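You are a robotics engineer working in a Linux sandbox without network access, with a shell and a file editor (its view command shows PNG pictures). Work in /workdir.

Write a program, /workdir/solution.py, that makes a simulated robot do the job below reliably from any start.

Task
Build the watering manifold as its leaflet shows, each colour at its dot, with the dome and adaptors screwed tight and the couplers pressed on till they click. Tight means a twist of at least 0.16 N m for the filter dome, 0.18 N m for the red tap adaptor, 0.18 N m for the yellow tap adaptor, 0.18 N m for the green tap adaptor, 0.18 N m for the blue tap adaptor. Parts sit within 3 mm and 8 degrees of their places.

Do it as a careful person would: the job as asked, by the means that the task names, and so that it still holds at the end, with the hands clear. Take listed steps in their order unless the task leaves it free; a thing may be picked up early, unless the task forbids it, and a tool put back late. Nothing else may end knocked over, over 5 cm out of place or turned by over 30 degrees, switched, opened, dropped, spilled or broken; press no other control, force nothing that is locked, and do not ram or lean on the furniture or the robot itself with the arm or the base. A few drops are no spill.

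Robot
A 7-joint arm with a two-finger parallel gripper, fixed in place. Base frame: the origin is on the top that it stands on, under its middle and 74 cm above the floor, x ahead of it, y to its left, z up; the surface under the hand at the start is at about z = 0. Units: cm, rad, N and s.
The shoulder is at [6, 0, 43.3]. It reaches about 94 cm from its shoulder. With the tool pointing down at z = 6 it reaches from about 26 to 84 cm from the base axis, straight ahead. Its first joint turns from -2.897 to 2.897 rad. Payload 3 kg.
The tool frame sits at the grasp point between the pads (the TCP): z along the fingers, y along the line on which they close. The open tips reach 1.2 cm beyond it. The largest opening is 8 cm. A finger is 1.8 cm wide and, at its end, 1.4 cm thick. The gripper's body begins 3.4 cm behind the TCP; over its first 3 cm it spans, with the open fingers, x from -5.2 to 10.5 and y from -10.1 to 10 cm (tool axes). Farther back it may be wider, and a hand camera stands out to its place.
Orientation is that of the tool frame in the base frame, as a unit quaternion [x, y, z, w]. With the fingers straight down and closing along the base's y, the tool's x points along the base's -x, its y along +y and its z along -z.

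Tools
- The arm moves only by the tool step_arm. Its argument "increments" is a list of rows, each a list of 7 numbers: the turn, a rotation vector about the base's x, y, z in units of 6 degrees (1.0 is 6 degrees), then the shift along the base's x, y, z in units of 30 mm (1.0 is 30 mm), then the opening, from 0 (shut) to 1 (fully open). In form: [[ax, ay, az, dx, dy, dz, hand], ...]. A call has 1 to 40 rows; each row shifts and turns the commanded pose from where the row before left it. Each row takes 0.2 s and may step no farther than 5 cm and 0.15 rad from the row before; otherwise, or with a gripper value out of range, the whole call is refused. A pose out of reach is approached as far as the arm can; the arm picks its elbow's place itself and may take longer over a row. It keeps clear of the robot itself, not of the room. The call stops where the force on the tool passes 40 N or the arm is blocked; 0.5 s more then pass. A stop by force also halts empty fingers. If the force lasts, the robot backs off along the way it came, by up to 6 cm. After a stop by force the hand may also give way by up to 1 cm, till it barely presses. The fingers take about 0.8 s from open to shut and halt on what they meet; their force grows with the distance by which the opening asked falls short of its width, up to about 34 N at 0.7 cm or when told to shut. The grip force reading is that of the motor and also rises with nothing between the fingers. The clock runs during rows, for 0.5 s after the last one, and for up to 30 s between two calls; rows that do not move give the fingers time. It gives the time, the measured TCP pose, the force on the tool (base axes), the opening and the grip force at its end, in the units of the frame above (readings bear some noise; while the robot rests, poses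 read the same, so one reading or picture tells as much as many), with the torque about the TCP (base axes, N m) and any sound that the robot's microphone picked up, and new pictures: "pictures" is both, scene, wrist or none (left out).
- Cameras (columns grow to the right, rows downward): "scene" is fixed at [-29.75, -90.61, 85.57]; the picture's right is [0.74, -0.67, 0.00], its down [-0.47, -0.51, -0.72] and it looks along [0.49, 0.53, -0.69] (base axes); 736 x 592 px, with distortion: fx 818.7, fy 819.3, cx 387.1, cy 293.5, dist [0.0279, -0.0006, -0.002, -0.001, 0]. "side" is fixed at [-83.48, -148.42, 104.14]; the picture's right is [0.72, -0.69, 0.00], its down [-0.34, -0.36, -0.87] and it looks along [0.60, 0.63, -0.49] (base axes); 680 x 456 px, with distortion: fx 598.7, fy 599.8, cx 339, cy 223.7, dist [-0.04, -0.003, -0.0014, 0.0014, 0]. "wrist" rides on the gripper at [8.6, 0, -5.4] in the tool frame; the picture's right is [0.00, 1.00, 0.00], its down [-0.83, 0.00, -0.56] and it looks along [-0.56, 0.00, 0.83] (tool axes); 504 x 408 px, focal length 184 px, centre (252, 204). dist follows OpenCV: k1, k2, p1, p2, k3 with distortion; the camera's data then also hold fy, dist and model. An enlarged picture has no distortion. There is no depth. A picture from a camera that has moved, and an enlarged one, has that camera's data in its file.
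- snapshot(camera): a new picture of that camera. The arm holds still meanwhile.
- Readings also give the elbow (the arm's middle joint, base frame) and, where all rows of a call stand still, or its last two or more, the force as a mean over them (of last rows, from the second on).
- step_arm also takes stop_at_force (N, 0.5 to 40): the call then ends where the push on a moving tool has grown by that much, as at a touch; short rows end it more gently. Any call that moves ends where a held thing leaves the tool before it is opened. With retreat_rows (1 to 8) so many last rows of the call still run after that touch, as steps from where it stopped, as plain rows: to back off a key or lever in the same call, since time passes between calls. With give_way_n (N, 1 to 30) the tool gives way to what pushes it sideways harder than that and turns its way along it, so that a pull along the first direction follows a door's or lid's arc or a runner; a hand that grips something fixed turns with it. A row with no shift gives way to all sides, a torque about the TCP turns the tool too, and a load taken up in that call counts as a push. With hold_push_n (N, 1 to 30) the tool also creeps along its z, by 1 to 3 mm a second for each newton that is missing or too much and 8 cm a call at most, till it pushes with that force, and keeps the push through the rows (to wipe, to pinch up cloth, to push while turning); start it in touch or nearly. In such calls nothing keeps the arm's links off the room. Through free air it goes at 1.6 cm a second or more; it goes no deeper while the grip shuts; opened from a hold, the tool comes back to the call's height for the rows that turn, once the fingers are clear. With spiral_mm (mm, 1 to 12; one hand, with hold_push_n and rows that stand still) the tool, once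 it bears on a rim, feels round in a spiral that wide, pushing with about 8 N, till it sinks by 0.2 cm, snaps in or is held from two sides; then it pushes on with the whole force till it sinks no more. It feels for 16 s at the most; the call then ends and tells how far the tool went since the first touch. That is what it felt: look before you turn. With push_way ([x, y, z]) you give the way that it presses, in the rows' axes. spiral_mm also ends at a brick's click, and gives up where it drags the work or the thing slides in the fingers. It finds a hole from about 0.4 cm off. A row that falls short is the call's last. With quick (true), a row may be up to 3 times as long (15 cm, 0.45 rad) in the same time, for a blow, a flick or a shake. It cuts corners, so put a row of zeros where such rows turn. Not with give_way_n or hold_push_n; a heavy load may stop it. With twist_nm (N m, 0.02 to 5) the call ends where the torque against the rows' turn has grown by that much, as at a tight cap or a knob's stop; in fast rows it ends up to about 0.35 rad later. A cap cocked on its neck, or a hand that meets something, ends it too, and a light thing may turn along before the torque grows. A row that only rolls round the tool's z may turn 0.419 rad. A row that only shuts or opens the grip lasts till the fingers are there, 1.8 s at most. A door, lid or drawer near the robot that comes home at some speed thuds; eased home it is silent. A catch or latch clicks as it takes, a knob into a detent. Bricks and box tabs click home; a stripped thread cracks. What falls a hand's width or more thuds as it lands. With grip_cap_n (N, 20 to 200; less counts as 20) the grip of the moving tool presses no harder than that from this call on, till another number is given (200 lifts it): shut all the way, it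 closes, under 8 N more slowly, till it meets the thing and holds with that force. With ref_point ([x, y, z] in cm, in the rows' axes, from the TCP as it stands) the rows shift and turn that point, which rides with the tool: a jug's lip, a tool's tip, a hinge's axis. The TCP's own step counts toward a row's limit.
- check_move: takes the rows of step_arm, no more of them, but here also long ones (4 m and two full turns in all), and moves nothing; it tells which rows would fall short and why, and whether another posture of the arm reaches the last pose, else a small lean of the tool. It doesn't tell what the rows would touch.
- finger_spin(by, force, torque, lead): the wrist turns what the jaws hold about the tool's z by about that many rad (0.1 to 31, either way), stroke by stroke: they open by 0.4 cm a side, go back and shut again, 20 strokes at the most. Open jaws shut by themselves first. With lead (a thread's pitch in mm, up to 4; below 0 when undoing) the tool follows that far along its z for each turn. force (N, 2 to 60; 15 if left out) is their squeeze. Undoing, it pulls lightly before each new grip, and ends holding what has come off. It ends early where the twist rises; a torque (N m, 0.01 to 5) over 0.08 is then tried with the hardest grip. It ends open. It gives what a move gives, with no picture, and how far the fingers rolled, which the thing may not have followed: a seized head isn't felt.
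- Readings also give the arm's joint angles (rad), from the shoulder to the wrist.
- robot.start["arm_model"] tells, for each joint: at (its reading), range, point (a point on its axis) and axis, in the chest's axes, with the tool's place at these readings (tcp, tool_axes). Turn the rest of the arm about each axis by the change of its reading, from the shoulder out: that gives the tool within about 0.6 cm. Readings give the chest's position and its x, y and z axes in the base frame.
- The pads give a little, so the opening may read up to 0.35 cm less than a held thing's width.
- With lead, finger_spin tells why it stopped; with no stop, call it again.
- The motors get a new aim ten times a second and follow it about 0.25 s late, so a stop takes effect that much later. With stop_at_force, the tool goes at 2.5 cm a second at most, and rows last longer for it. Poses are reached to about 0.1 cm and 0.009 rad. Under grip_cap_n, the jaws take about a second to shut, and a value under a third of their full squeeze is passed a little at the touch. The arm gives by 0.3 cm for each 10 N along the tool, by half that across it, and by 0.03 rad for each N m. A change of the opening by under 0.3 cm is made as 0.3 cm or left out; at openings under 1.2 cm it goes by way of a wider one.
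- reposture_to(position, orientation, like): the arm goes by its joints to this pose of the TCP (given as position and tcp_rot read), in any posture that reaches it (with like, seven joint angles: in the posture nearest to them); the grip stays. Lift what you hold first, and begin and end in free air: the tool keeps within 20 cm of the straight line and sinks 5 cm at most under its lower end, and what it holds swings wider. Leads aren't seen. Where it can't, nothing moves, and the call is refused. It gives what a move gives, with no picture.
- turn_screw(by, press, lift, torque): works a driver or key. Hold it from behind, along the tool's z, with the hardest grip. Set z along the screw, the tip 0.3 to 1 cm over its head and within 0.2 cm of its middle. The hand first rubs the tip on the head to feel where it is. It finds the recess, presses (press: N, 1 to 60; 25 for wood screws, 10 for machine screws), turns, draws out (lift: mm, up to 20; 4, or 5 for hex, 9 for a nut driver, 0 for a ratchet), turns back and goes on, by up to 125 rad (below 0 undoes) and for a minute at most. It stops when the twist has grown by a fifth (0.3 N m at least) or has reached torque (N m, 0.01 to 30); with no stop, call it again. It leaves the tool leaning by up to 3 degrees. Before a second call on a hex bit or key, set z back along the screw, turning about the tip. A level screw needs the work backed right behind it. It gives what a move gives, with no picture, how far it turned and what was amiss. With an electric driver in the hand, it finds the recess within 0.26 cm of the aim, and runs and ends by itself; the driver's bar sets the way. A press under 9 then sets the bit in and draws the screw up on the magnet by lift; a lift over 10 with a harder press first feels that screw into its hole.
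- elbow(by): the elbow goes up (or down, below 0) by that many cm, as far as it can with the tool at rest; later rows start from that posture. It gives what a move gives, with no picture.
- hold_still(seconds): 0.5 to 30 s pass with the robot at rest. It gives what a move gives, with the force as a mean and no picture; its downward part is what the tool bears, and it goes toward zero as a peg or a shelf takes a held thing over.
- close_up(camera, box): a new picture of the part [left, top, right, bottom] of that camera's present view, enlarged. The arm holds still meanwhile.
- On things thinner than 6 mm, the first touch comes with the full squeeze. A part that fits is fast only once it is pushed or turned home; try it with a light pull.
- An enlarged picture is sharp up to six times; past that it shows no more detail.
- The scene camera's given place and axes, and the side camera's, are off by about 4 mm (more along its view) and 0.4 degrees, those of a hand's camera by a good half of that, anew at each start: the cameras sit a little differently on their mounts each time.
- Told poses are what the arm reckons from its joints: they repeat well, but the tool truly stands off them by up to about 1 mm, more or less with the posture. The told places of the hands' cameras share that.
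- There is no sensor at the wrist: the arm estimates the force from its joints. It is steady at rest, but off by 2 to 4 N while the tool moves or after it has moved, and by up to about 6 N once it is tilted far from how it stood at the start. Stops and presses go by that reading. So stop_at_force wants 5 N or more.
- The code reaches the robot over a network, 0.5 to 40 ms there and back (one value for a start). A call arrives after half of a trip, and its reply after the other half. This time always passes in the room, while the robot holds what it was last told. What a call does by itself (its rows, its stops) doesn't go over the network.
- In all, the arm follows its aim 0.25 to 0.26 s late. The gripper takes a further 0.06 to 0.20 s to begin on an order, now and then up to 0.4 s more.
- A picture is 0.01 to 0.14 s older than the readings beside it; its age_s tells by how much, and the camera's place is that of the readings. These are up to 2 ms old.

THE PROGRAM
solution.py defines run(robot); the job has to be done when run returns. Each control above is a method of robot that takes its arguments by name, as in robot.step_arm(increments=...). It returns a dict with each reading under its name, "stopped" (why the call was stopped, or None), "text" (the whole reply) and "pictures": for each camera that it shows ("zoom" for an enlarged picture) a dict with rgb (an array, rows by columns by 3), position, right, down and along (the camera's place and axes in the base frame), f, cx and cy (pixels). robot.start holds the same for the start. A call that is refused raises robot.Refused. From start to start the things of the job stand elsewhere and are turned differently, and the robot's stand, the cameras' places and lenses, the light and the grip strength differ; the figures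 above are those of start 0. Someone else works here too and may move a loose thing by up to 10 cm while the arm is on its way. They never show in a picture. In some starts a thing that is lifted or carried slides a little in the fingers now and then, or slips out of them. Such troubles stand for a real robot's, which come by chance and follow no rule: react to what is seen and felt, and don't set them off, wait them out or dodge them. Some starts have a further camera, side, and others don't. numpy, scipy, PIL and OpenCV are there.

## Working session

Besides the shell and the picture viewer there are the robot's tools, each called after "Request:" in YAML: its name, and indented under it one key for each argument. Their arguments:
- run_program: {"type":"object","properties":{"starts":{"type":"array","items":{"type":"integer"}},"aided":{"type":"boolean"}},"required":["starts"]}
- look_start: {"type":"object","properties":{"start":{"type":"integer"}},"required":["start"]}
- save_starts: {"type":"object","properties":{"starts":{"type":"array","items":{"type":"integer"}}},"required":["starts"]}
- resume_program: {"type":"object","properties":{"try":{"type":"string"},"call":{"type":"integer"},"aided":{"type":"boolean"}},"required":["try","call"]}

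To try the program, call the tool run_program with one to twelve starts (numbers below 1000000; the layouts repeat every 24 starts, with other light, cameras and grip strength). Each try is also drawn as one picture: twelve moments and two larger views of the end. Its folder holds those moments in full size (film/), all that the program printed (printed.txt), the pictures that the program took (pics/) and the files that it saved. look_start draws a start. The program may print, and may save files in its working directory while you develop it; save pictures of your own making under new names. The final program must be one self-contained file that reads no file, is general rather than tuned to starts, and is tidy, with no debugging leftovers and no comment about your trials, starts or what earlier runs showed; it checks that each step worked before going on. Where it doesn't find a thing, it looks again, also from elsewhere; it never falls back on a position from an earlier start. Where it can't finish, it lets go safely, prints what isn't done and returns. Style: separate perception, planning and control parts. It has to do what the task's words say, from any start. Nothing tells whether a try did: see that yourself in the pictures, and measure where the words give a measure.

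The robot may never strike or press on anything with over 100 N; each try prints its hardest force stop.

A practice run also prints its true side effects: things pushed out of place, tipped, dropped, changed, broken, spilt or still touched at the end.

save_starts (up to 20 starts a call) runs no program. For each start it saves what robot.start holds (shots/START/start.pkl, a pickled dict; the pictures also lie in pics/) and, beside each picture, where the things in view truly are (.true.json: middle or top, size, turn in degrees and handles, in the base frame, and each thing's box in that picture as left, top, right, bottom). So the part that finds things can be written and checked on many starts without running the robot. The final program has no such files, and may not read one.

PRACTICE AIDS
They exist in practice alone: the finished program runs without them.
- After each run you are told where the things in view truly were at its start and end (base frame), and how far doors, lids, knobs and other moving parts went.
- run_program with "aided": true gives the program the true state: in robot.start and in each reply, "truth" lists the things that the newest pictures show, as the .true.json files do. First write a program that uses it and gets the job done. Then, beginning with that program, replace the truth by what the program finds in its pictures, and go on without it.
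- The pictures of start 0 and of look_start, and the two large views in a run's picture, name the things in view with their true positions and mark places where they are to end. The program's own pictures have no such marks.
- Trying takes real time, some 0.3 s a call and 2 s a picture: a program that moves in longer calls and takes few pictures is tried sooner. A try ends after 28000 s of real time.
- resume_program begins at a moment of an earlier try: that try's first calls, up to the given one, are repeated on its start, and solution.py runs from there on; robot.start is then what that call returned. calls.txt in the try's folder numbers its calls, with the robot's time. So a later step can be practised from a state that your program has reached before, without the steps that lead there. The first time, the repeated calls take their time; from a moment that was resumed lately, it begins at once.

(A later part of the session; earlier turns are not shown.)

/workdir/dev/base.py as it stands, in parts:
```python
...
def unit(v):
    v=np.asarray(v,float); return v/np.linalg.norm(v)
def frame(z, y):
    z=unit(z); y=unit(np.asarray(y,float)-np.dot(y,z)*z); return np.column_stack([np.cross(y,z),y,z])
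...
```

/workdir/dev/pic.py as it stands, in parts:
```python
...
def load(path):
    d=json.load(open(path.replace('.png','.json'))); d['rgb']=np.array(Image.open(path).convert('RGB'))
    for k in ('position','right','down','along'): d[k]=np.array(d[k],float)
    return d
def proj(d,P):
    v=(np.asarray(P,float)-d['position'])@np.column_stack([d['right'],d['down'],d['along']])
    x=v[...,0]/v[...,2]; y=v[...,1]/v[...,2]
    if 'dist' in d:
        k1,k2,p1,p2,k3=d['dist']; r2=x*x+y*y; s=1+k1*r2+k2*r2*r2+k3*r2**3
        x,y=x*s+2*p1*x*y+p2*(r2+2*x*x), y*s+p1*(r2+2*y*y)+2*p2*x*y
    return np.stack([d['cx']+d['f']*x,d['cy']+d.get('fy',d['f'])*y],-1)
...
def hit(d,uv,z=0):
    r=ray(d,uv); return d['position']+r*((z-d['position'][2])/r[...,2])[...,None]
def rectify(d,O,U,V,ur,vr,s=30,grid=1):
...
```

View /workdir/dev/m1.png

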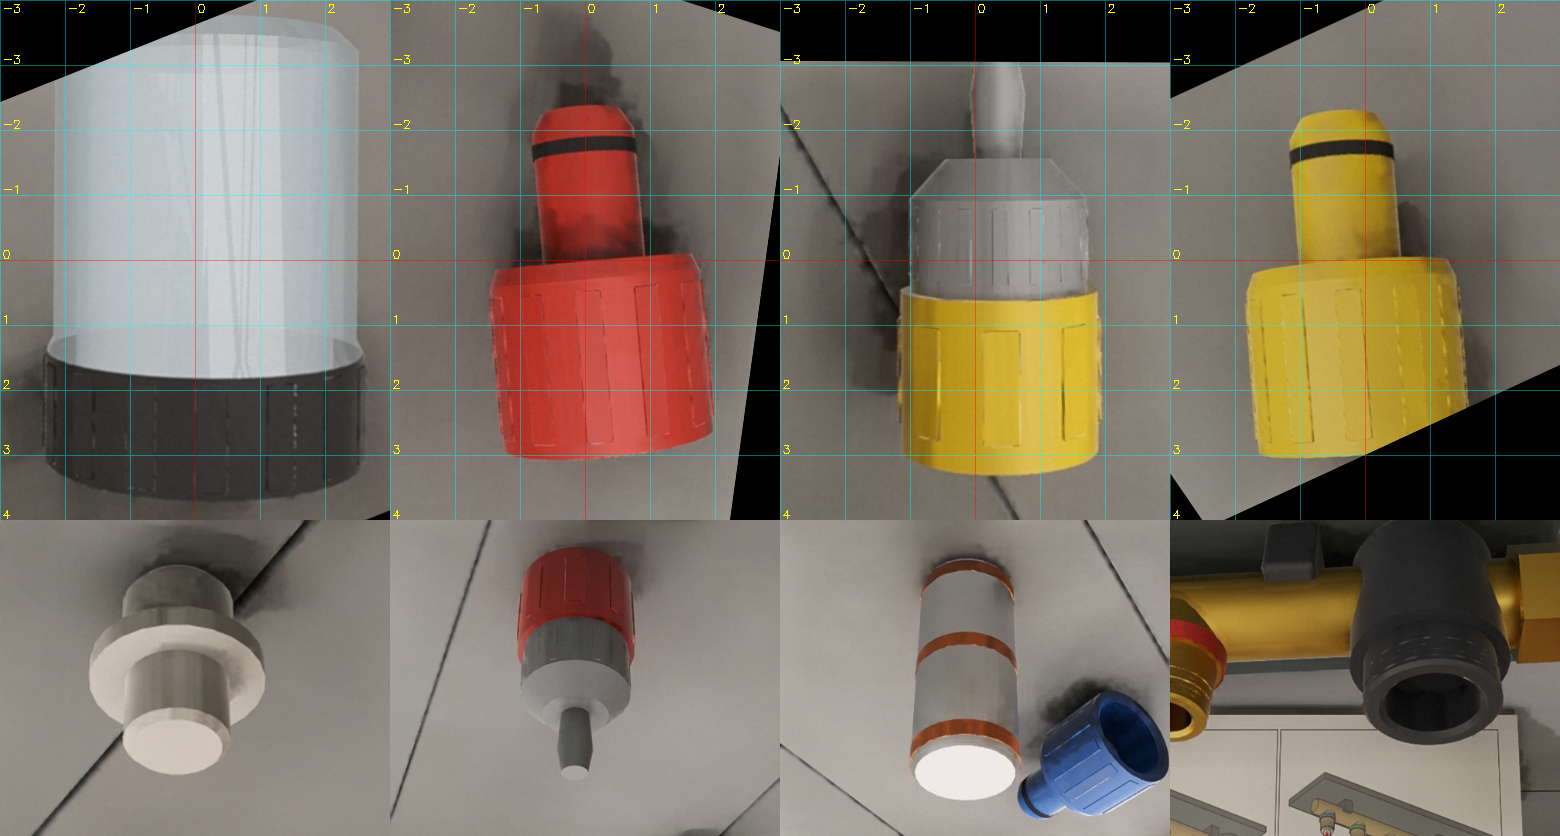

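```bash
cd /workdir/dev; cat > cal0.py <<'EOF'
from pic import *; from base import *
from scipy.optimize import least_squares
L=pickle.load(open('../runs/005_start0/log.pkl','rb'))
def corr(d,x):
    R=np.column_stack([d['right'],d['down'],d['along']]); u,_,vt=np.linalg.svd(R); R=u@vt
    e=dict(d); e['position']=d['position']+R@x[:3]; R=R@Rot.from_rotvec(x[3:6]).as_matrix()
    e['right'],e['down'],e['along']=R.T; return e
def dot(d,P):
    s=40
    im=rectify(d,P,[1,0,0],[0,1,0],(-1.8,1.8),(-1.8,1.8),s,grid=0).astype(float)
    uv=proj(d,np.array(P)+np.array([[1.8,1.8,0],[-1.8,1.8,0],[1.8,-1.8,0],[-1.8,-1.8,0]]))
    if (uv<0).any() or (uv[:,0]>504).any() or (uv[:,1]>408).any(): return None
    c=np.median(im[62:82,62:82].reshape(-1,3),0); 
    dist=np.linalg.norm(im-c,axis=2); m=(dist<0.5*np.linalg.norm(c-np.median(im[:5].reshape(-1,3),0))).astype(np.uint8)
    n,lab=cv2.connectedComponents(m); m=lab==lab[72,72]; ys,xs=np.nonzero(m)
    r=np.sqrt(m.sum()/np.pi)/s
    if abs(r-1.1)>.15: print('r',r); return None
    return proj(d,np.array(P)+[xs.mean()/s-1.8,ys.mean()/s-1.8,0]),r
def M(x,u,v,z):
    a=x[2]; return np.array([x[0]+u*np.cos(a)-v*np.sin(a),x[1]+u*np.sin(a)+v*np.cos(a),z])
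if __name__=='__main__':
    m0=[39.4,-32.4,np.radians(-86)]
    Image.fromarray(np.vstack([rectify(L[i][1],M(m0,0,0,1),M(m0,1,0,0)-M(m0,0,0,0),-(M(m0,0,1,0)-M(m0,0,0,0)),(-20,20),(-7,7),30) for i in (4,)])).save('m1.png')
    obs=[]
    for i in range(8):
        for k in range(4):
            o=dot(L[i][1],M(m0,-4.5+6*k,-3.3,1.0))
            if o: obs.append((i,k,o[0])); print(i,k,o[1],hit(L[i][1],o[0],1.0))
    def res(x): return np.concatenate([(proj(corr(L[i][1],x[:6]),M(x[6:9],x[9]*k,0,x[10]))-uv)/L[i][1]['f']*22 for i,k,uv in obs]+[x[:3]/.25*.02,x[3:6]/.005*.02])
    r=least_squares(res,np.r_[np.zeros(6),M(m0,-4.5,-3.3,1)[:2],m0[2],6,1]); print(r.x,np.degrees(r.x[3:6]),np.degrees(r.x[8]),np.std(r.fun)); print(r.fun)
    pickle.dump(r.x,open('cal0.pkl','wb'))
EOF
python3 cal0.py
```

```text
r 0.6215694847364822
r 2.027749480280815
0 2 1.1124875847479607 [ 35.831 -39.916   1.   ]
0 3 1.1166821298494036 [ 36.29  -46.536   1.   ]
r 0.7578590903874396
r 0.45834978442375407
1 2 1.1216594069241486 [ 36.076 -39.844   1.   ]
r 2.022641295973453
2 2 1.0951855732597542 [ 35.753 -39.708   1.   ]
2 3 1.1044110172940655 [ 36.209 -46.309   1.   ]
r 0.924802073656884
r 1.9606602731492948
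3 2 1.1198843474056308 [ 35.835 -39.482   1.   ]
3 3 1.1185512041838597 [ 36.297 -46.088   1.   ]
4 0 0.9514167009439948 [ 36.293 -28.697   1.   ]
r 0.3061085963271096
4 2 1.1166821298494036 [ 35.933 -39.865   1.   ]
4 3 1.1166821298494036 [ 36.393 -46.443   1.   ]
r 0.9008281001888214
r 2.002475665570072
5 2 1.1055812783082737 [ 35.788 -39.942   1.   ]
5 3 1.1109665088010747 [ 36.245 -46.586   1.   ]
[ -0.098  -0.49   -0.321  -0.036   0.025  -0.031  35.388 -28.01   -1.492   5.81    3.012] [-2.064  1.428 -1.754] -85.47585861023616 0.16994505990459527
[-0.127  0.268  0.168  0.026 -0.099 -0.018  0.028  0.252 -0.034 -0.163  0.154  0.056 -0.213 -0.07   0.413 -0.342 -0.304  0.198 -0.     0.062 -0.07   0.059
  0.095 -0.289 -0.008 -0.039 -0.026 -0.144  0.1   -0.122]
```

View /workdir/dev/m1.png

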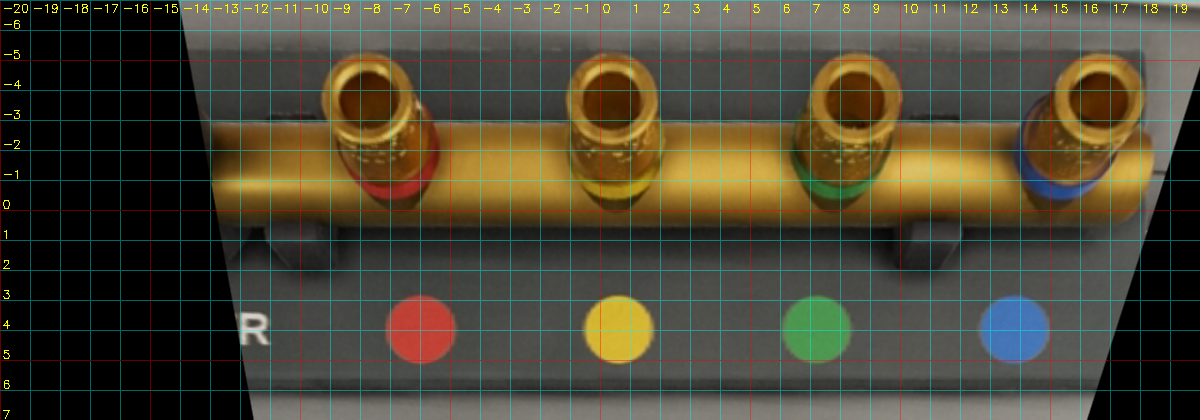

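```bash
cd /workdir/dev; sed -i 's/M(m0,-4.5+6\*k,-3.3,1.0)/M(m0,-6+6.55*k,-3.9,1.0)/; s/M(m0,-4.5,-3.3,1)\[:2\],m0\[2\],6,1/M(m0,-6,-3.9,1)[:2],m0[2],6.5,1/; s/; print(i,k,o\[1\],hit(L\[i\]\[1\],o\[0\],1.0))//' cal0.py; python3 cal0.py
python3 - <<'EOF'
from cal0 import *
x=pickle.load(open('cal0.pkl','rb')); m=x[6:9]
U=M(m,1,0,0)-M(m,0,0,0); V=M(m,0,1,0)-M(m,0,0,0)
# overlay views on planes at several heights
rows=[]
for z in (6.5,7.0,7.5):
    ims=[rectify(corr(L[i][1],x),M(m,0,0,z),U,-V,(-10,10),(-7,-1),40,grid=1) for i in (7,8)]
    rows.append(np.hstack(ims))
Image.fromarray(np.vstack(rows)).save('m1.png')
EOF
```

```text
[  0.224   0.097   0.026  -0.002  -0.001   0.001  35.016 -26.627  -1.501   6.508   1.521] [-0.132 -0.064  0.045] -85.99482597918357 0.00830457340375384
[-0.006  0.014 -0.001  0.014  0.003  0.017  0.007  0.016  0.008 -0.002  0.01  -0.009  0.01  -0.009 -0.016 -0.017 -0.013 -0.009 -0.016 -0.004  0.001 -0.005
  0.007 -0.     0.006 -0.002  0.002 -0.001  0.006 -0.009 -0.001 -0.003 -0.004  0.004 -0.005  0.008 -0.     0.     0.001  0.     0.    -0.002  0.    -0.003
  0.018  0.008  0.002 -0.009 -0.004  0.003]
```

View /workdir/dev/m1.png

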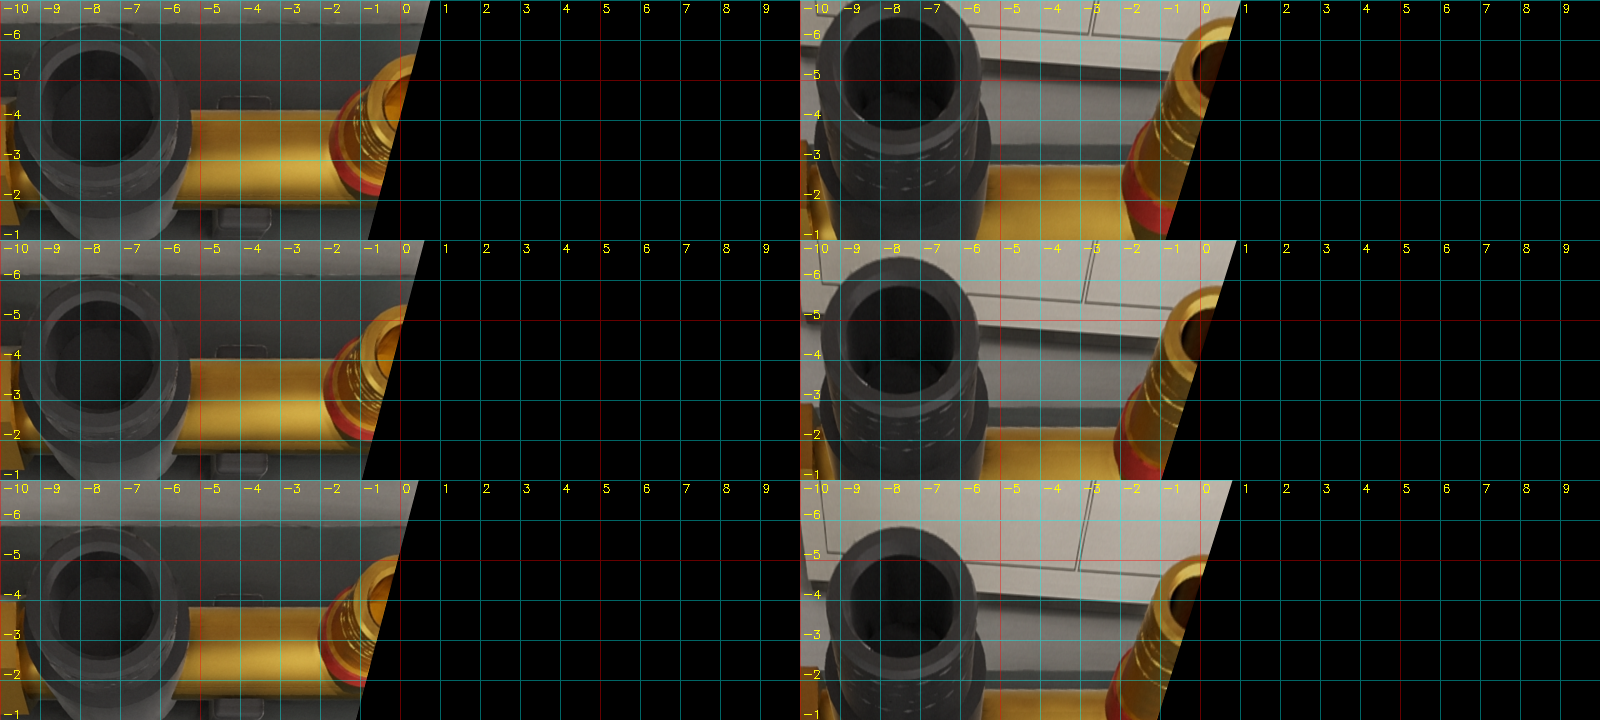

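```bash
cd /workdir/dev; cat > dims.py <<'EOF'
from cal0 import *
x=pickle.load(open('cal0.pkl','rb')); m=x[6:9]
def side(d,base,axis,zr,rr,s):
    axis=unit(axis); v=np.asarray(base)-d['position']; u=unit(np.cross(axis,v))
    u_=np.arange(-rr,rr,1/s); v_=np.arange(-zr[1],-zr[0],1/s)
    im=rectify(d,base,u,-axis,(-rr,rr),(-zr[1],-zr[0]),s,grid=0)
    ov=im.copy()
    for a in np.arange(-3,3.01,.5):
        X=int(round((a+rr)*s)); cv2.line(ov,(X,0),(X,9999),(0,255,255) if a%1 else (255,0,0),1)
    for a in np.arange(-1,13,.5):
        Y=int(round((zr[1]-a)*s)); cv2.line(ov,(0,Y),(9999,Y),(0,255,255) if a%1 else (255,0,0),1); cv2.putText(im,str(a),(2,Y-2),0,.45,(255,255,0));cv2.putText(ov,str(a),(2,Y-2),0,.45,(255,255,0))
    return cv2.addWeighted(im,.65,ov,.35,0)
def ax(y): y=np.radians(y); return np.array([np.cos(y),np.sin(y),0])
C=lambda i: corr(L[i][1],x)
if __name__=='__main__':
    S=100
    out=[side(C(9),np.array([47.3,-5.7,2.4])-3.2*ax(-158),ax(-158),(-.6,7),2.7,S),
     side(C(10),np.array([35.7,-3.8,1.6])-2.5*ax(87),ax(87),(-.6,7),1.9,S),
     side(C(13),np.array([16.7,-44.6,1.5])-3*ax(91),ax(91),(-.6,7),1.8,S),
     side(C(17),[25.7,-15.6,0],[0,0,1],(-.6,7),1.5,S)]
    a=np.hstack(out)
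    out=[side(C(14),[42,-67.6,0],[0,0,1],(-.8,3.2),1.4,150), side(C(8),M(m,-7.5,4,0),[0,0,1],(3,9),2.6,100),side(C(6),M(m,0,4,0),[0,0,1],(3,9),1.8,100),side(C(16),[19,-59.6,0],[0,0,1],(1,7),1.3,100)]
    b=np.hstack(out); b=np.pad(b,((0,0),(0,a.shape[1]-b.shape[1]),(0,0)))
    Image.fromarray(np.vstack([a,b])).save('m1.png')
EOF
python3 dims.py
```

```text
(no output)
```

View /workdir/dev/m1.png

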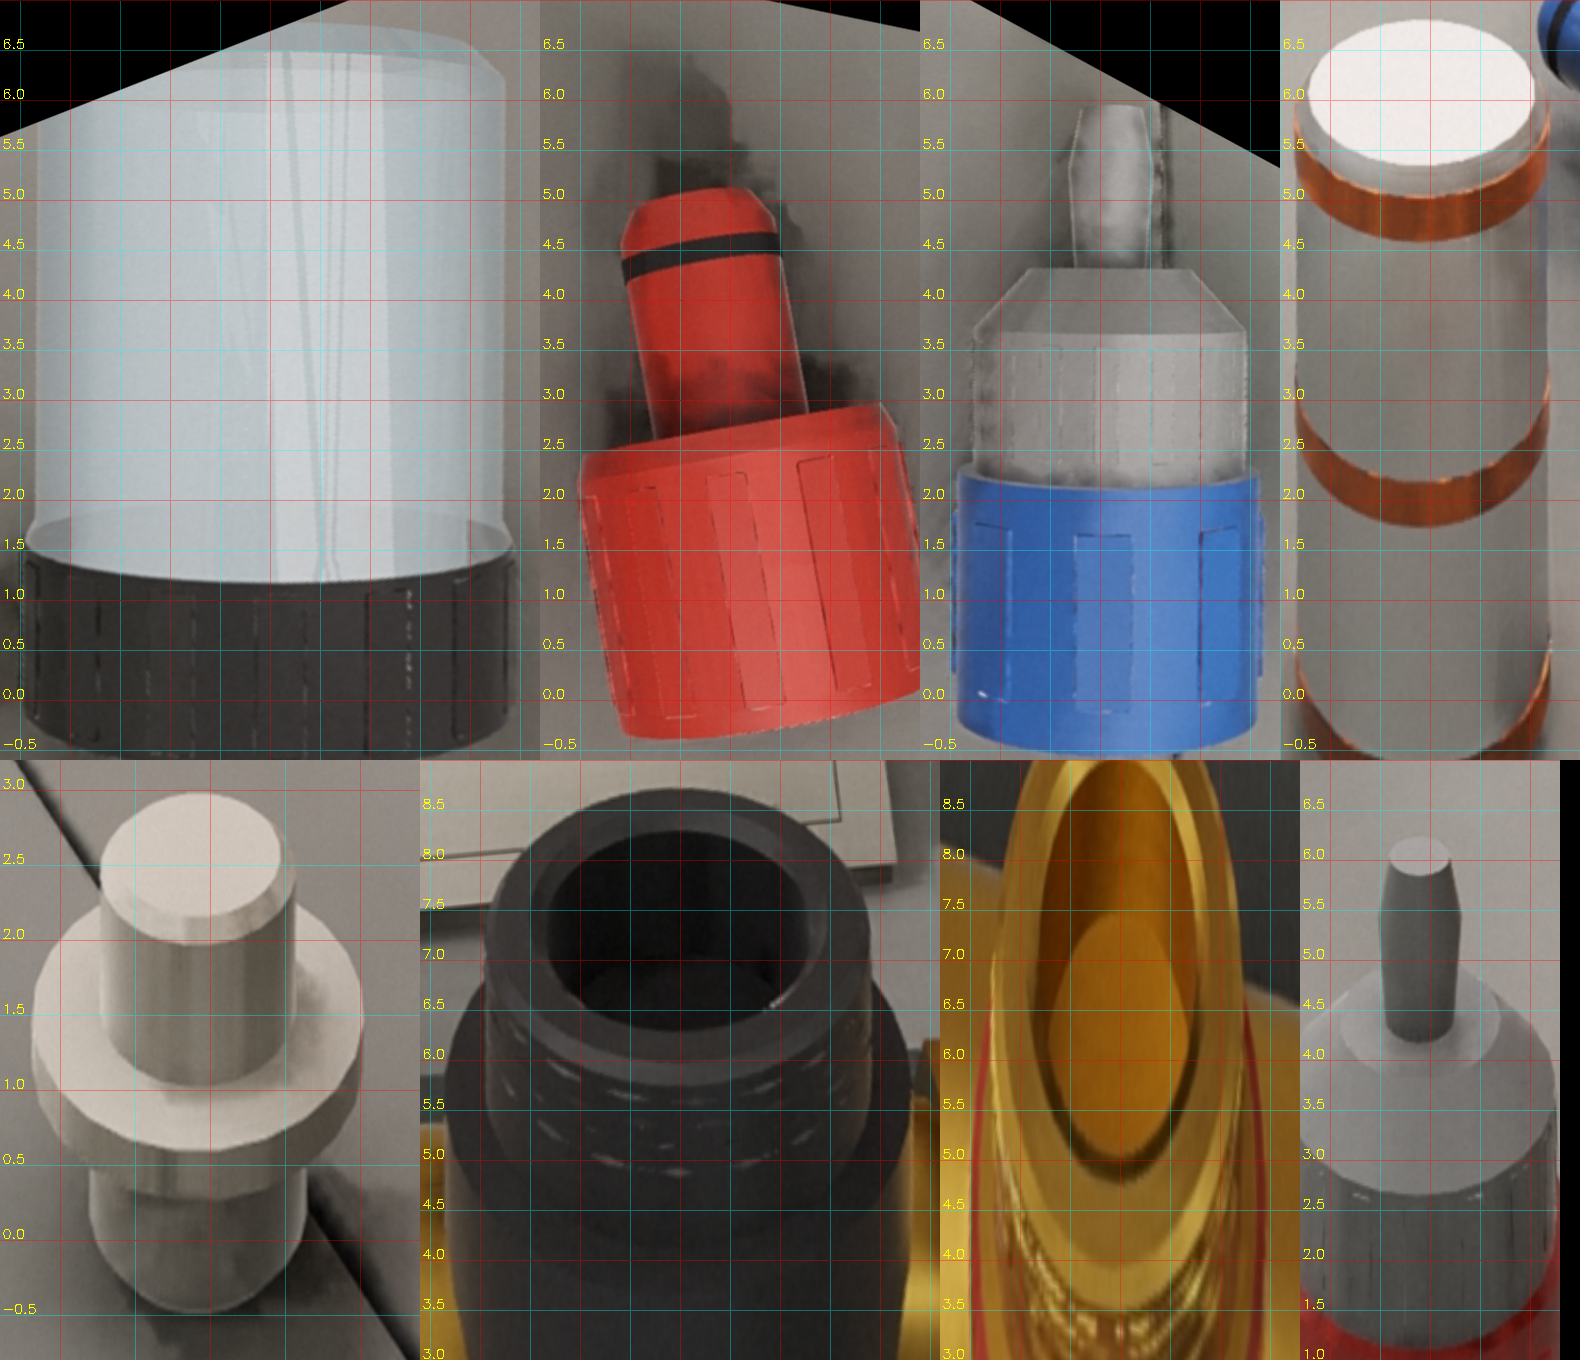

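```bash
mkdir -p /workdir/dev/src; cd /workdir/dev/src; cat > 00_head.py <<'EOF'
"""Build the watering manifold: screen, dome, inserts, adaptors and couplers, in the leaflet's order.

Lengths are in cm, angles in rad unless named degrees; poses are 4 x 4 matrices in the base frame.
The file runs from geometry and the kit's shapes through perception, planning and control to the job.
"""
from dataclasses import dataclass, field
from functools import cached_property
from itertools import product

import cv2
import numpy as np
from scipy.optimize import least_squares
from scipy.spatial.transform import Rotation


class Trouble(Exception):
    """A step did not work out."""


# ======================================================================================
# Geometry
# ======================================================================================

X, Y, Z = np.eye(3)


def unit(v):
    v = np.asarray(v, float)
    return v / np.maximum(np.linalg.norm(v, axis=-1, keepdims=True), 1e-12)


def spin(axis, angle):
    """Rotation matrices about a unit axis, for one angle or an array of them."""
    angle = np.asarray(angle, float)[..., None, None]
    cross = np.cross(np.eye(3), axis)
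    return np.eye(3) + np.sin(angle) * cross + (1 - np.cos(angle)) * (cross @ cross)


def pose(rotation=np.eye(3), position=(0, 0, 0)):
    rotation, position = np.asarray(rotation, float), np.asarray(position, float)
    result = np.zeros(np.broadcast_shapes(rotation.shape[:-2], position.shape[:-1]) + (4, 4))
    result[..., :3, :3], result[..., :3, 3], result[..., 3, 3] = rotation, position, 1
    return result


def flat_pose(x, y, yaw):
    return pose(spin(Z, yaw), (x, y, 0))


def axis_pose(position, axis):
    """A pose whose z is the given axis."""
    z = unit(axis)
    y = unit(np.cross(Z, z)) if abs(z[2]) < 0.9 else unit(np.cross(z, X))
    return pose(np.column_stack([np.cross(y, z), y, z]), position)


def inverse(frame):
    back = np.swapaxes(frame[..., :3, :3], -1, -2)
    return pose(back, -(back @ frame[..., :3, 3:])[..., 0])


def carry(frame, points):
    """Points given in a frame (or in each of a stack of frames), in the frame's parent."""
    points = np.asarray(points, float)
    if frame.ndim == 2:
        return points @ frame[:3, :3].T + frame[:3, 3]
    return points @ np.swapaxes(frame[..., :3, :3], -1, -2) + frame[..., None, :3, 3]


def shifted(frame, offset):
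    return pose(frame[..., :3, :3], frame[..., :3, 3] + offset)


def yaw_of(frame):
    return np.arctan2(frame[1, 0], frame[0, 0])


def angle_between(a, b):
    return np.arccos(np.clip(np.sum(unit(a) * unit(b), axis=-1), -1, 1))


def turn_between(a, b):
    """The rotation vector that takes the orientation of pose a to that of pose b."""
    return Rotation.from_matrix(b[:3, :3] @ a[:3, :3].T).as_rotvec()


def wrapped(angle):
    return (angle + np.pi) % (2 * np.pi) - np.pi


@dataclass
class Solid:
    """A box (three half sizes) or a cylinder along z (radius and half length) about its pose."""
    pose: np.ndarray
    half: tuple
    margin: float = 0.0

    def distance(self, points):
        local = np.abs((points - self.pose[:3, 3]) @ self.pose[:3, :3])
        if len(self.half) == 2:
            local = np.stack([np.hypot(local[..., 0], local[..., 1]), local[..., 2]], axis=-1)
        beyond = local - self.half
        outside = np.sqrt(np.square(np.maximum(beyond, 0)).sum(axis=-1))
        return outside + np.minimum(beyond.max(axis=-1), 0) - self.margin

    def corners(self):
        if len(self.half) == 3:
            return carry(self.pose, np.array(list(product((-1, 1), repeat=3))) * self.half)
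        radius, half_length = self.half
        return carry(self.pose, np.vstack([ring(radius, z, 16) for z in (-half_length, half_length)]))


def ring(radius, z, count):
    angles = np.linspace(0, 2 * np.pi, count, endpoint=False)
    return np.column_stack([radius * np.cos(angles), radius * np.sin(angles), np.full(count, z)])


def box(frame, low, high, margin=0.0):
    low, high = np.array(low, float), np.array(high, float)
    return Solid(frame @ pose(position=(low + high) / 2), tuple((high - low) / 2), margin)


def post(frame, radius, bottom, top, x=0.0, y=0.0, margin=0.0):
    return Solid(frame @ pose(position=(x, y, (bottom + top) / 2)), (radius, (top - bottom) / 2), margin)


EOF
cat > 30_arm.py <<'EOF'
# ======================================================================================
# Planning: the arm's kinematics and what it may touch
# ======================================================================================

SHOULDER = np.array([6.0, 0.0, 43.3])
UPPER_ARM = np.array([8.25, 0.0, 31.6])
FOREARM = np.array([-8.25, 0.0, 38.4])
WRIST_TO_TCP = np.array([-8.8, 0.0, 20.7])
JOINT_AXES = (Z, Y, Z, Y, Z, Y, Z)
FULL_OPENING = 8.0

# Spheres that cover the links: (link, joint they are measured from, offset, radius).
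LINK_SPHERES = (
    [(2, 0, (0, 0, z), 6.5) for z in (12, 19, 26)]
    + [(2, 1, (0, y, 0), 6.5) for y in (-5, 5)]
    + [(4, 2, (0, 0, z), 6.2) for z in (-31, -25, -19)]
    + [(4, 2, (0, y, z), 4.2) for y in (-6, 6) for z in (-14, -8)]
    + [(5, 2, (0, y, 0), 5.2) for y in (-6, 0, 6)]
    + [(5, 2, (-8.8, 0, z), 4.8) for z in (-4, 0, 4, 7.5)]
    + [(5, 2, (-4.4, y, 0), 4.5) for y in (-2, 2)])
LINK_RADII = np.array([sphere[3] for sphere in LINK_SPHERES])
OUTER_LINKS = np.array([sphere[1] == 2 and sphere[2][2] > -15 for sphere in LINK_SPHERES])

STAND = [box(pose(), (-19.8, -13.3, 6.8), (14.5, 22.2, 10.0)),
         post(pose(), 12.5, 0.0, 7.0),
         post(pose(), 4.0, 10.0, 150.0, x=-16.0, y=18.0)]
TRUNK = [box(pose(), (-10.0, -9.5, 10.0), (8.0, 9.5, 22.0)),
         post(pose(), 7.3, 10.0, 32.0, x=SHOULDER[0]),
         post(pose(), 11.5, 33.0, 50.0, x=SHOULDER[0])]


def forward(joints):
    """The links' rotations, the places of shoulder, elbow and wrist, and the tool's pose."""
    joints = np.asarray(joints, float)
    rotations = [spin(Z, joints[..., 0])]
    for i in range(1, 7):
        rotations.append(rotations[-1] @ spin(JOINT_AXES[i], joints[..., i]))
    elbow = SHOULDER + rotations[2] @ UPPER_ARM
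    wrist = elbow + rotations[3] @ FOREARM
    return rotations, (SHOULDER, elbow, wrist), pose(rotations[6], wrist + rotations[5] @ WRIST_TO_TCP)


def tool_pose(joints):
    return forward(joints)[2]


def postures(tools, rolls):
    """Joint angles for n tool poses and m angles of the last joint: (n, 4 m, 7), nan where none."""
    last = np.broadcast_to(rolls, (len(tools), np.shape(rolls)[-1]))
    link6 = tools[:, None, :3, :3] @ spin(Z, -last)
    reach = tools[:, None, :3, 3] - link6 @ WRIST_TO_TCP - SHOULDER
    upper, fore = np.linalg.norm(UPPER_ARM), np.linalg.norm(FOREARM)
    kink = np.arctan2(UPPER_ARM[0], UPPER_ARM[2]) - np.arctan2(FOREARM[0], FOREARM[2])
    in6 = np.einsum('nmij,nmi->nmj', link6, reach)
    found = []
    with np.errstate(invalid='ignore'):
        q4 = kink + np.arccos((np.sum(reach ** 2, axis=-1) - upper ** 2 - fore ** 2) / (2 * upper * fore))
        in4 = spin(Y, -q4) @ UPPER_ARM + FOREARM
        swing = np.arccos(in4[..., 2] / np.hypot(in6[..., 0], in6[..., 2]))
    for side in (1, -1):
        q6 = wrapped(side * swing - np.arctan2(in6[..., 0], in6[..., 2]))
        in5 = (spin(Y, q6) @ in6[..., None])[..., 0]
        q5 = wrapped(np.arctan2(0, in4[..., 0]) - np.arctan2(in5[..., 1], in5[..., 0]))
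        link3 = link6 @ spin(Y, -q6) @ spin(Z, -q5) @ spin(Y, -q4)
        for lean in (1, -1):
            q1 = np.arctan2(lean * link3[..., 1, 2], lean * link3[..., 0, 2])
            q2 = lean * np.arccos(np.clip(link3[..., 2, 2], -1, 1))
            q3 = np.arctan2(lean * link3[..., 2, 1], -lean * link3[..., 2, 0])
            found.append(np.stack([q1, q2, q3, q4, q5, q6, last], axis=-1))
    return np.concatenate(found, axis=1)


def lattice(low, high, step):
    """Points on the faces of a box."""
    axes = [np.linspace(a, b, max(2, int(np.ceil((b - a) / step)) + 1)) for a, b in zip(low, high)]
    points = np.array(list(product(*axes)))
    return points[(np.isclose(points, low) | np.isclose(points, high)).any(axis=1)]


def hand_pieces(opening):
    """The two fingers, the palm, and the fittings and camera beside it, as point sets in the tool frame."""
    tip = lattice((-0.95, 0, -0.55), (0.95, 1.45, 1.2), 0.9)
    shank = np.vstack([lattice((-1.0, y, z), (1.0, y + 0.8, z), 1.0) for y, z in ((1.2, -1.4), (1.8, -2.3), (1.8, -3.2))])
    finger = np.vstack([tip, shank]) + (0, opening / 2, 0)
    palm = np.vstack([lattice((-1.9, -10.1, -3.4), (1.9, 10.1, -3.4), 1.05)]
                     + [lattice((-x, -10.2, z), (x, 10.2, z), 1.9) for x, z in ((2.25, -5.5), (2.55, -8), (2.85, -11))])
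    camera = carry(pose(spin(Y, -0.6), (9.3, 0, -6.65)), lattice((-1.3,) * 3, (1.3,) * 3, 1.3))
    return [finger, finger * (1, -1, 1), palm, camera,
            lattice((-5.2, -2.0, -8.3), (-2.9, 2.0, -4.5), 1.35),
            np.linspace((3.0, 0, -9.0), (8.0, 0, -6.8), 5),
            lattice((-3.5, -9.0, -15.0), (3.5, 10.4, -11.5), 3.3)]


def clearance(points, solids, radii=0.0):
    """The least distance from each of n point clouds (n, m, 3) to the solids."""
    least = np.full(len(points), np.inf)
    middle = points.mean(axis=1)
    spread = np.max(np.linalg.norm(points - middle[:, None], axis=-1) + radii, axis=1)
    for solid in solids:
        near = solid.distance(middle) - spread < np.minimum(least, 6.0)
        if near.any():
            least[near] = np.minimum(least[near], (solid.distance(points[near]) - radii).min(axis=1))
    return np.minimum(least, 6.0)


def hand_clearance(tools, opening, solids):
    return clearance(carry(tools, np.vstack(hand_pieces(opening))), solids + STAND + TRUNK)


def link_centres(joints):
    rotations, anchors, _ = forward(joints)
    return np.stack([anchors[joint] + rotations[link] @ np.array(offset, float)
                     for link, joint, offset, _ in LINK_SPHERES], axis=-2)


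def arm_clearance(joints, solids):
    centres = link_centres(joints)
    return np.minimum(clearance(centres, solids + STAND, LINK_RADII),
                      clearance(centres[:, OUTER_LINKS], TRUNK, LINK_RADII[OUTER_LINKS]))


EOF
cd ..; cat > t_kin.py <<'EOF'
exec(open('src/00_head.py').read()); exec(open('src/30_arm.py').read())
import pickle
np.set_printoptions(precision=3, suppress=True, linewidth=160)
L=pickle.load(open('../runs/005_start0/log.pkl','rb'))
for tag,_,d in L[::2]:
    T=tool_pose(d['joint angles']); Tm=pose(Rotation.from_quat(d['tcp_rot']).as_matrix(),d['position'])
    Q=postures(T[None],np.array([d['joint angles'][6]]))[0]
    print(T[:3,3]-Tm[:3,3], np.degrees(turn_between(T,Tm)), np.nanmin(np.abs(Q-d['joint angles']).max(1)), arm_clearance(np.array([d['joint angles']]),[]))
print(sum(len(p) for p in hand_pieces(8)))
for s in range(14):
    d=pickle.load(open(f'../shots/{s}/start.pkl','rb')); print(s, d['tcp_rot'], d['joint angles'], tool_pose(d['joint angles'])[:3,3]-d['position'], d['chest position'], d['arm_model']['range'][6], d['width'])
EOF
python3 t_kin.py
```

```text
[ 0.083 -0.018  0.011] [ 0.052  0.044 -0.02 ] 6.106226635438361e-16 [6.]
[ 0.036 -0.074  0.048] [0.082 0.012 0.066] 2.7755575615628914e-16 [6.]
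[-0.074 -0.035 -0.006] [0.046 0.004 0.067] 5.10702591327572e-15 [6.]
[0.054 0.03  0.035] [-0.016  0.021 -0.008] 7.771561172376096e-16 [6.]
[-0.05   0.028  0.002] [-0.016 -0.092 -0.056] 4.3298697960381105e-15 [6.]
[ 0.04  -0.006  0.026] [ 0.024  0.035 -0.083] 1.0130785099704553e-15 [6.]
[-0.002 -0.037  0.029] [0.05  0.04  0.156] 9.992007221626409e-16 [6.]
[ 0.037  0.012 -0.012] [-0.019 -0.049 -0.148] 4.440892098500626e-16 [6.]
[-0.079 -0.037 -0.012] [ 0.004 -0.007  0.113] 4.440892098500626e-16 [6.]
811
0 [0.001, 1.0, 0.0, 0.0] [-0.501, -0.117, -0.002, 2.609, 0.0, 0.649, -0.503] [ 0.025  0.    -0.007] [-0.0, 0.03, 43.3] [-3.64774, 2.07694] 8.0
1 [0.0, 1.0, 0.0, 0.0] [0.911, -0.117, 0.031, 2.543, 0.005, 0.716, 0.939] [ 0.025 -0.068 -0.017] [0.0, -0.02, 43.29] [-3.64774, 2.07694] 7.99
2 [0.001, 1.0, 0.0, 0.0] [-1.644, -0.237, -0.023, 2.564, -0.007, 0.815, -1.66] [-0.059  0.042 -0.03 ] [0.01, 0.01, 43.28] [-3.64774, 2.07694] 8.01
3 [0.0, 1.0, 0.0, 0.001] [-0.265, -0.105, -0.024, 2.716, -0.005, 0.531, -0.284] [-0.047  0.047 -0.03 ] [0.02, -0.01, 43.3] [-3.64774, 2.07694] 7.99
4 [0.0, 1.0, 0.0, 0.0] [0.688, -0.246, -0.077, 2.534, -0.024, 0.853, 0.628] [-0.027  0.021 -0.   ] [-0.0, 0.01, 43.3] [-3.64774, 2.07694] 8.0
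5 [0.0, 1.0, 0.0, 0.0] [0.065, -0.356, 0.044, 2.745, 0.023, 0.752, 0.089] [0.034 0.083 0.037] [-0.0, -0.01, 43.31] [-3.64774, 2.07694] 8.01
6 [0.0, 1.0, 0.0, 0.001] [0.278, -0.178, 0.051, 2.48, 0.012, 0.838, 0.318] [-0.021  0.063  0.024] [0.01, 0.0, 43.3] [-3.64774, 2.07694] 7.99
7 [0.0, 1.0, 0.0, -0.001] [0.269, -0.309, -0.738, 2.553, -0.279, 0.841, -0.257] [0.075 0.018 0.049] [-0.02, -0.0, 43.3] [-3.64774, 2.07694] 8.0
8 [0.0, 1.0, 0.0, 0.0] [1.189, -0.271, 0.361, 2.608, 0.134, 0.792, 1.445] [ 0.025 -0.03  -0.026] [-0.0, -0.01, 43.29] [-3.64774, 2.07694] 8.0
9 [0.0, 1.0, 0.0, 0.0] [-0.937, -0.192, -0.005, 2.567, -0.002, 0.766, -0.942] [0.07  0.001 0.073] [-0.01, 0.0, 43.3] [-3.64774, 2.07694] 7.99
10 [0.0, 1.0, 0.001, 0.0] [0.689, -0.239, -0.079, 2.538, -0.024, 0.841, 0.628] [ 0.013  0.015 -0.012] [-0.01, 0.02, 43.31] [-3.64774, 2.07694] 8.01
11 [0.001, 1.0, 0.0, 0.0] [0.991, -0.328, 0.044, 2.737, 0.021, 0.733, 1.018] [-0.059 -0.001 -0.042] [0.01, 0.02, 43.3] [-3.64774, 2.07694] 8.0
12 [0.0, 1.0, 0.0, 0.0] [-0.885, -0.229, 0.002, 2.627, 0.0, 0.744, -0.883] [-0.     0.021  0.005] [0.0, -0.01, 43.31] [-3.64774, 2.07694] 8.0
13 [0.0, 1.0, 0.0, 0.0] [1.094, -0.339, 0.52, 2.651, 0.232, 0.801, 1.426] [-0.03   0.036  0.047] [0.02, 0.01, 43.3] [-3.64774, 2.07694] 8.0
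```

```bash
cd /workdir/dev/src; cat > 31_paths.py <<'EOF'
class Kinematics:
    """Chooses postures for tool poses and finds free ways between postures."""

    LIMIT_MARGIN = 0.07
    ARM_MARGIN = 1.0

    def __init__(self, arm_model):
        self.low, self.high = np.array(arm_model['range'], float).T

    def strain(self, joints):
        """How awkward a posture is; infinite beyond the joints' ends."""
        room = np.minimum(joints - self.low, self.high - joints) - self.LIMIT_MARGIN
        cost = (np.sum(np.square(np.maximum(0.45 - room, 0) / 0.3), axis=-1)
                + 0.25 * joints[..., 2] ** 2 + 0.2 * joints[..., 4] ** 2
                + 6 * np.maximum(-0.45 - joints[..., 1], 0) + 2 * np.maximum(0.9 - joints[..., 3], 0))
        with np.errstate(invalid='ignore'):
            return np.where((room > 0).all(axis=-1) & (joints[..., 3] > 0.62), cost, np.inf)

    def solve(self, strokes, solids, near=None, pull=0.15):
        """The best posture along each stroke of tool poses (n, k, 4, 4), and its cost."""
        count, length = strokes.shape[:2]
        rolls = np.arange(self.low[6], self.high[6], 0.06)
        joints = postures(strokes.reshape(-1, 4, 4), rolls).reshape(count, length, -1, 7).swapaxes(1, 2)
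        cost = self.strain(joints).max(axis=2)
        if length > 1:
            cost = cost + 3 * np.maximum(np.abs(np.diff(joints, axis=2)).max(axis=(2, 3)) - 0.35, 0)
        if near is not None:
            cost = cost + pull * np.linalg.norm(joints[:, :, 0] - near, axis=-1)
        cost = np.nan_to_num(cost, nan=np.inf, posinf=np.inf)
        best, best_cost = np.zeros((count, length, 7)), np.full(count, np.inf)
        for choice in np.argsort(cost, axis=1).T[:24:2]:
            unsolved = np.flatnonzero(np.isinf(best_cost) & np.isfinite(cost[np.arange(count), choice]))
            if not len(unsolved):
                break
            tried = joints[unsolved, choice[unsolved]]
            free = arm_clearance(tried.reshape(-1, 7), solids).reshape(-1, length).min(axis=1) > self.ARM_MARGIN
            best[unsolved[free]] = tried[free]
            best_cost[unsolved[free]] = cost[unsolved[free], choice[unsolved[free]]]
        return best, best_cost

    def leg_is_free(self, start, goal, solids, opening, load):
        """Whether the straight way between two postures keeps clear, easing off near its ends."""
        count = int(np.abs(goal - start).max() / 0.03) + 3
        joints = np.linspace(start, goal, count)
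        tools = tool_pose(joints)
        gaps = [(hand_clearance(tools, opening, solids), 2.0), (arm_clearance(joints, solids), 1.5)]
        if load is not None:
            gaps.append((clearance(carry(tools, load), solids + STAND + TRUNK), 2.0))
        places = tools[:, :3, 3]
        from_start, to_goal = (np.linalg.norm(places - end, axis=1) for end in places[[0, -1]])
        for gap, wanted in gaps:
            eased = np.minimum(gap[0] - 0.25 + 0.15 * from_start, gap[-1] - 0.25 + 0.15 * to_goal)
            if (gap < np.minimum(wanted, eased)).any():
                return False
        return True

    def raised(self, joints, height, solids, inward=0.0):
        """A posture near the given one with the tool at a height, and drawn in towards the shoulder."""
        tool = tool_pose(joints)
        outward = (tool[:3, 3] - SHOULDER) * (1, 1, 0)
        radius = np.linalg.norm(outward)
        goal = shifted(tool, max(height - tool[2, 3], 0) * Z + inward * (38 - radius) * unit(outward))
        found, cost = self.solve(goal[None, None], solids, near=joints, pull=3.0)
        return found[0, 0] if np.isfinite(cost[0]) else None

    def way(self, start, goal, solids, opening, load=None):
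        """Postures that lead from start to goal, as low as the things on the bench allow."""
        def free(a, b):
            return self.leg_is_free(a, b, solids, opening, load)

        if free(start, goal):
            return [goal]
        for inward, height in product((0.0, 0.5, 1.0), (12, 16, 21, 27, 34, 42)):
            ends = [self.raised(end, height, solids, inward) for end in (start, goal)]
            if any(end is None or hand_clearance(tool_pose(end)[None], opening, solids)[0] < 1.0 for end in ends):
                continue
            if not (free(start, ends[0]) and free(ends[1], goal)):
                continue
            if free(ends[0], goal):
                return [ends[0], goal]
            if free(start, ends[1]):
                return [ends[1], goal]
            if free(*ends):
                return ends + [goal]
            middle = self.raised((ends[0] + ends[1]) / 2, height, solids, inward)
            if middle is not None and free(ends[0], middle) and free(middle, ends[1]):
                return [ends[0], middle, ends[1], goal]
        return None


EOF
cat > 50_driver.py <<'EOF'
# ======================================================================================
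# Control
# ======================================================================================

ROW_TIME = 0.2
ROW_SHIFT = 3.0
ROW_TURN = np.radians(6)


class Driver:
    """Moves the arm and the fingers, and keeps the newest readings."""

    def __init__(self, robot):
        self.robot = robot
        self.note(robot.start)
        self.opening = self.width

    def note(self, reply):
        self.reply = reply
        self.tool = pose(Rotation.from_quat(reply['tcp_rot']).as_matrix(), reply['position'])
        self.joints = np.array(reply['joint angles'], float)
        self.force = np.array(reply.get('mean force', reply['force']), float)
        self.width = float(reply['width'])
        return reply

    def step(self, rows, **options):
        hand = float(np.clip(self.opening / FULL_OPENING, 0, 1))
        increments = [[*map(float, row), hand] for row in rows]
        return self.note(self.robot.step_arm(increments=increments, **options))

    def rest(self, rows=1, **options):
        return self.step([np.zeros(6)] * rows, **options)

    def move(self, goal, speed=10.0, **options):
        """Move the tool straight to a pose; returns why the move was stopped, or None."""
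        shift, turn = goal[:3, 3] - self.tool[:3, 3], turn_between(self.tool, goal)
        count = int(np.ceil(max(np.linalg.norm(shift) / (speed * ROW_TIME), np.linalg.norm(turn) / 0.1, 1)))
        row = np.r_[turn / ROW_TURN, shift / ROW_SHIFT] / count
        for done in range(0, count, 40):
            stopped = self.step([row] * min(40, count - done), **options)['stopped']
            if stopped:
                return stopped
        return None

    def set_opening(self, opening, **options):
        self.opening = opening
        self.rest(**options)

    def follow(self, way):
        """Go through postures, in legs short enough to stay close to the checked way."""
        for goal in way:
            legs = int(np.abs(goal - self.joints).max() / 1.6) + 1
            for joints in np.linspace(self.joints, goal, legs + 1)[1:]:
                tool = tool_pose(joints)
                self.note(self.robot.reposture_to(
                    position=tool[:3, 3].tolist(), like=joints.tolist(),
                    orientation=Rotation.from_matrix(tool[:3, :3]).as_quat().tolist()))
                if self.reply['stopped']:
                    raise Trouble(f"the arm was stopped on its way: {self.reply['stopped']}")


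EOF
cd ..; cat > xbase.py <<'EOF'
import pickle
np.set_printoptions(precision=2, suppress=True, linewidth=160)
def brief(d):
    skip=('elbow','chest','joints allow','tcp_rot','joint angles')
    return '; '.join(l for l in d['text'].split('\n') if not l.startswith(skip))
def downR(yaw,tilt=0): return spin(Z,np.radians(yaw))@np.diag([-1.,1,-1])@spin(Y,np.radians(tilt))
class Exp:
    def __init__(s,robot):
        s.r=robot; s.d=Driver(robot); s.k=Kinematics({'range':[[-2.86234, 2.86234], [-1.72788, 1.72788], [-2.86234, 2.86234], [0.10472, 3.03687], [-2.86234, 2.86234], [-0.57596, 3.12414], [-3.64774, 2.07694]]})
        s.M=flat_pose(39.43,-32.34,np.radians(-86))
        s.solids=[box(pose(),(-200,-200,-50),(200,200,0)),box(pose(),(68,-200,0),(200,200,200)),box(pose(spin(Y,0.47),(48.3,-34.8,0)),(0,-21,0),(10,21,30)),box(s.M,(-18,-5.5,0),(18,5.5,7.5))]
        s.extra=[box(s.M,(-18,-2.5,0),(18,2.5,14)),box(pose(),(0,-80,0),(60,20,6))]
    def goto(s,T,then=None):
        st=np.array([T] if then is None else [T,then])[None]
        q,c=s.k.solve(st,s.solids,near=s.d.joints)
        assert np.isfinite(c[0]),'unreachable'
        w=s.k.way(s.d.joints,q[0,0],s.solids+s.extra,s.d.width,load=np.array([[0,0,4.]]))
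        t=s.d.reply['time_s']
        s.d.follow(w); print('goto',len(w),'t %.1f'%(s.d.reply['time_s']-t),'cost %.1f'%c[0],q[0,0],'dq',np.abs(s.d.joints-q[0,0]).max().round(2),'err',s.d.tool[:3,3]-T[:3,3])
    def truth(s,*names):
        r=s.r.snapshot(camera='scene')
        out=[t for t in r['truth'] if any(n in t['name'] for n in names)]
        for t in out: print('   TRUTH',{k:t[k] for k in t if k not in('size','box')})
        return out
    def zoom(s,P=(0,0,1),rad=4):
        v=np.array([[0,1,0],[-0.8272,0,-0.5619],[-0.5619,0,0.8272]])@(np.array(P)-[8.63,0,-5.48])
        u=np.array([252+183.7*v[0]/v[2],204+183.7*v[1]/v[2]]); h=183.7*rad/v[2]; w=h*504/408
        return s.r.close_up(camera='wrist',box=[float(u[0]-w),float(u[1]-h),float(u[0]+w),float(u[1]+h)])
    def scene(s,box=(340,130,600,340)): return s.r.close_up(camera='scene',box=list(box))
    def p(s,tag): print(tag,':',brief(s.d.reply))
    def pick(s,T,opening,back=7,cap=200):
        pre=T@pose(position=(0,0,-back))
        s.goto(pre,T); s.d.set_opening(opening); s.d.move(T,speed=5); s.p('at grasp'); s.d.set_opening(0,grip_cap_n=cap); s.p('shut')
        s.d.move(shifted(s.d.tool,9*Z)); s.p('lifted')
EOF
cat > e3.py <<'EOF'
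def run(robot):
    e=Exp(robot); d=e.d
    e.goto(pose(downR(0),(35,-25,25)))
    for dx in [0.03]*6+[-0.03]*6+[0.1,0.1,-0.1,-0.1]:
        d.step([[0,0,0,dx/3,0,0]]); print(dx,d.tool[:3,3])
    H=carry(e.M,[-13.5,0,0]); O=[carry(e.M,[-6+6.5*k,0,0]) for k in range(4)]
    # screen
    e.pick(pose(downR(0),(25.7,-15.6,5.2)),4.5,cap=20); e.zoom((0,0,2))
    e.goto(pose(downR(0),H+14*Z)); d.rest(2); e.p('above')
    d.move(pose(downR(0),H+7.5*Z),speed=2,stop_at_force=6); e.p('down'); d.rest(2); e.p('rest'); e.truth('screen','manifold'); e.zoom((0,0,2))
    d.set_opening(4.0); d.move(shifted(d.tool,8*Z)); e.truth('screen','manifold')
    # insert
    e.pick(pose(downR(0),(26.9,-32.4,2.7)),3.5); e.zoom((0,0,1),2.5)
    e.goto(pose(downR(0),O[1]+12*Z)); d.rest(2); e.p('above')
    d.move(pose(downR(0),O[1]+7.5*Z),speed=2,stop_at_force=6); e.p('down'); d.rest(2); e.p('rest'); e.truth('insert'); e.zoom((0,0,1),2.5)
    d.set_opening(3.0); d.move(shifted(d.tool,8*Z)); e.truth('insert'); e.scene()
    # dome
    a=np.array([np.cos(np.radians(-158)),np.sin(np.radians(-158)),0]); P=axis_pose(np.array([47.3,-5.7,2.4])-3.2*a,a)
    c=carry(P,[0,0,4.0])
    for tilt in (50,-38):
        z=-np.cos(np.radians(tilt))*Z-abs(np.sin(np.radians(tilt)))*a
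        for y in (np.cross(Z,a),-np.cross(Z,a)):
            R=np.column_stack([np.cross(y,z),y,z])
            if (R[2,0]>0)==(tilt>0): T=pose(R,c-0.3*z); print(tilt,hand_clearance(T[None],7,e.solids),e.k.solve(T[None,None],e.solids)); 
            if (R[2,0]>0)==(tilt>0) and tilt==-38: G=T
    e.pick(G,7); e.zoom((0,0,0),5); e.truth('dome')
    g=inverse(P)@G
    Ts=np.array([flat_pose(36,-12,np.radians(y))@g for y in range(0,360,15)])
    q,c=e.k.solve(Ts[:,None],e.solids,near=d.joints); c[hand_clearance(Ts,7,e.solids)<0.3]=np.inf; print(c)
    T=Ts[np.argmin(c)]
    e.goto(shifted(T,5*Z),T); d.move(shifted(T,-0.5*Z),speed=2,stop_at_force=5); e.p('set'); print(T[:3,3]); e.truth('dome')
    d.set_opening(7); d.move(d.tool@pose(position=(0,0,-8))); e.truth('dome'); e.scene()
EOF
cat > mk.sh <<'EOF'
#!/bin/bash
cd /workdir/dev; cat src/00_head.py src/30_arm.py src/31_paths.py src/50_driver.py xbase.py $1 > ../solution.py
EOF
cat > last.sh <<'EOF'
#!/bin/bash
D=$(ls -d /workdir/runs/* | tail -1); echo $D; cut -c1-${1:-400} $D/printed.txt
EOF
chmod +x *.sh; ./mk.sh e3.py
```

```text
(no output)
```

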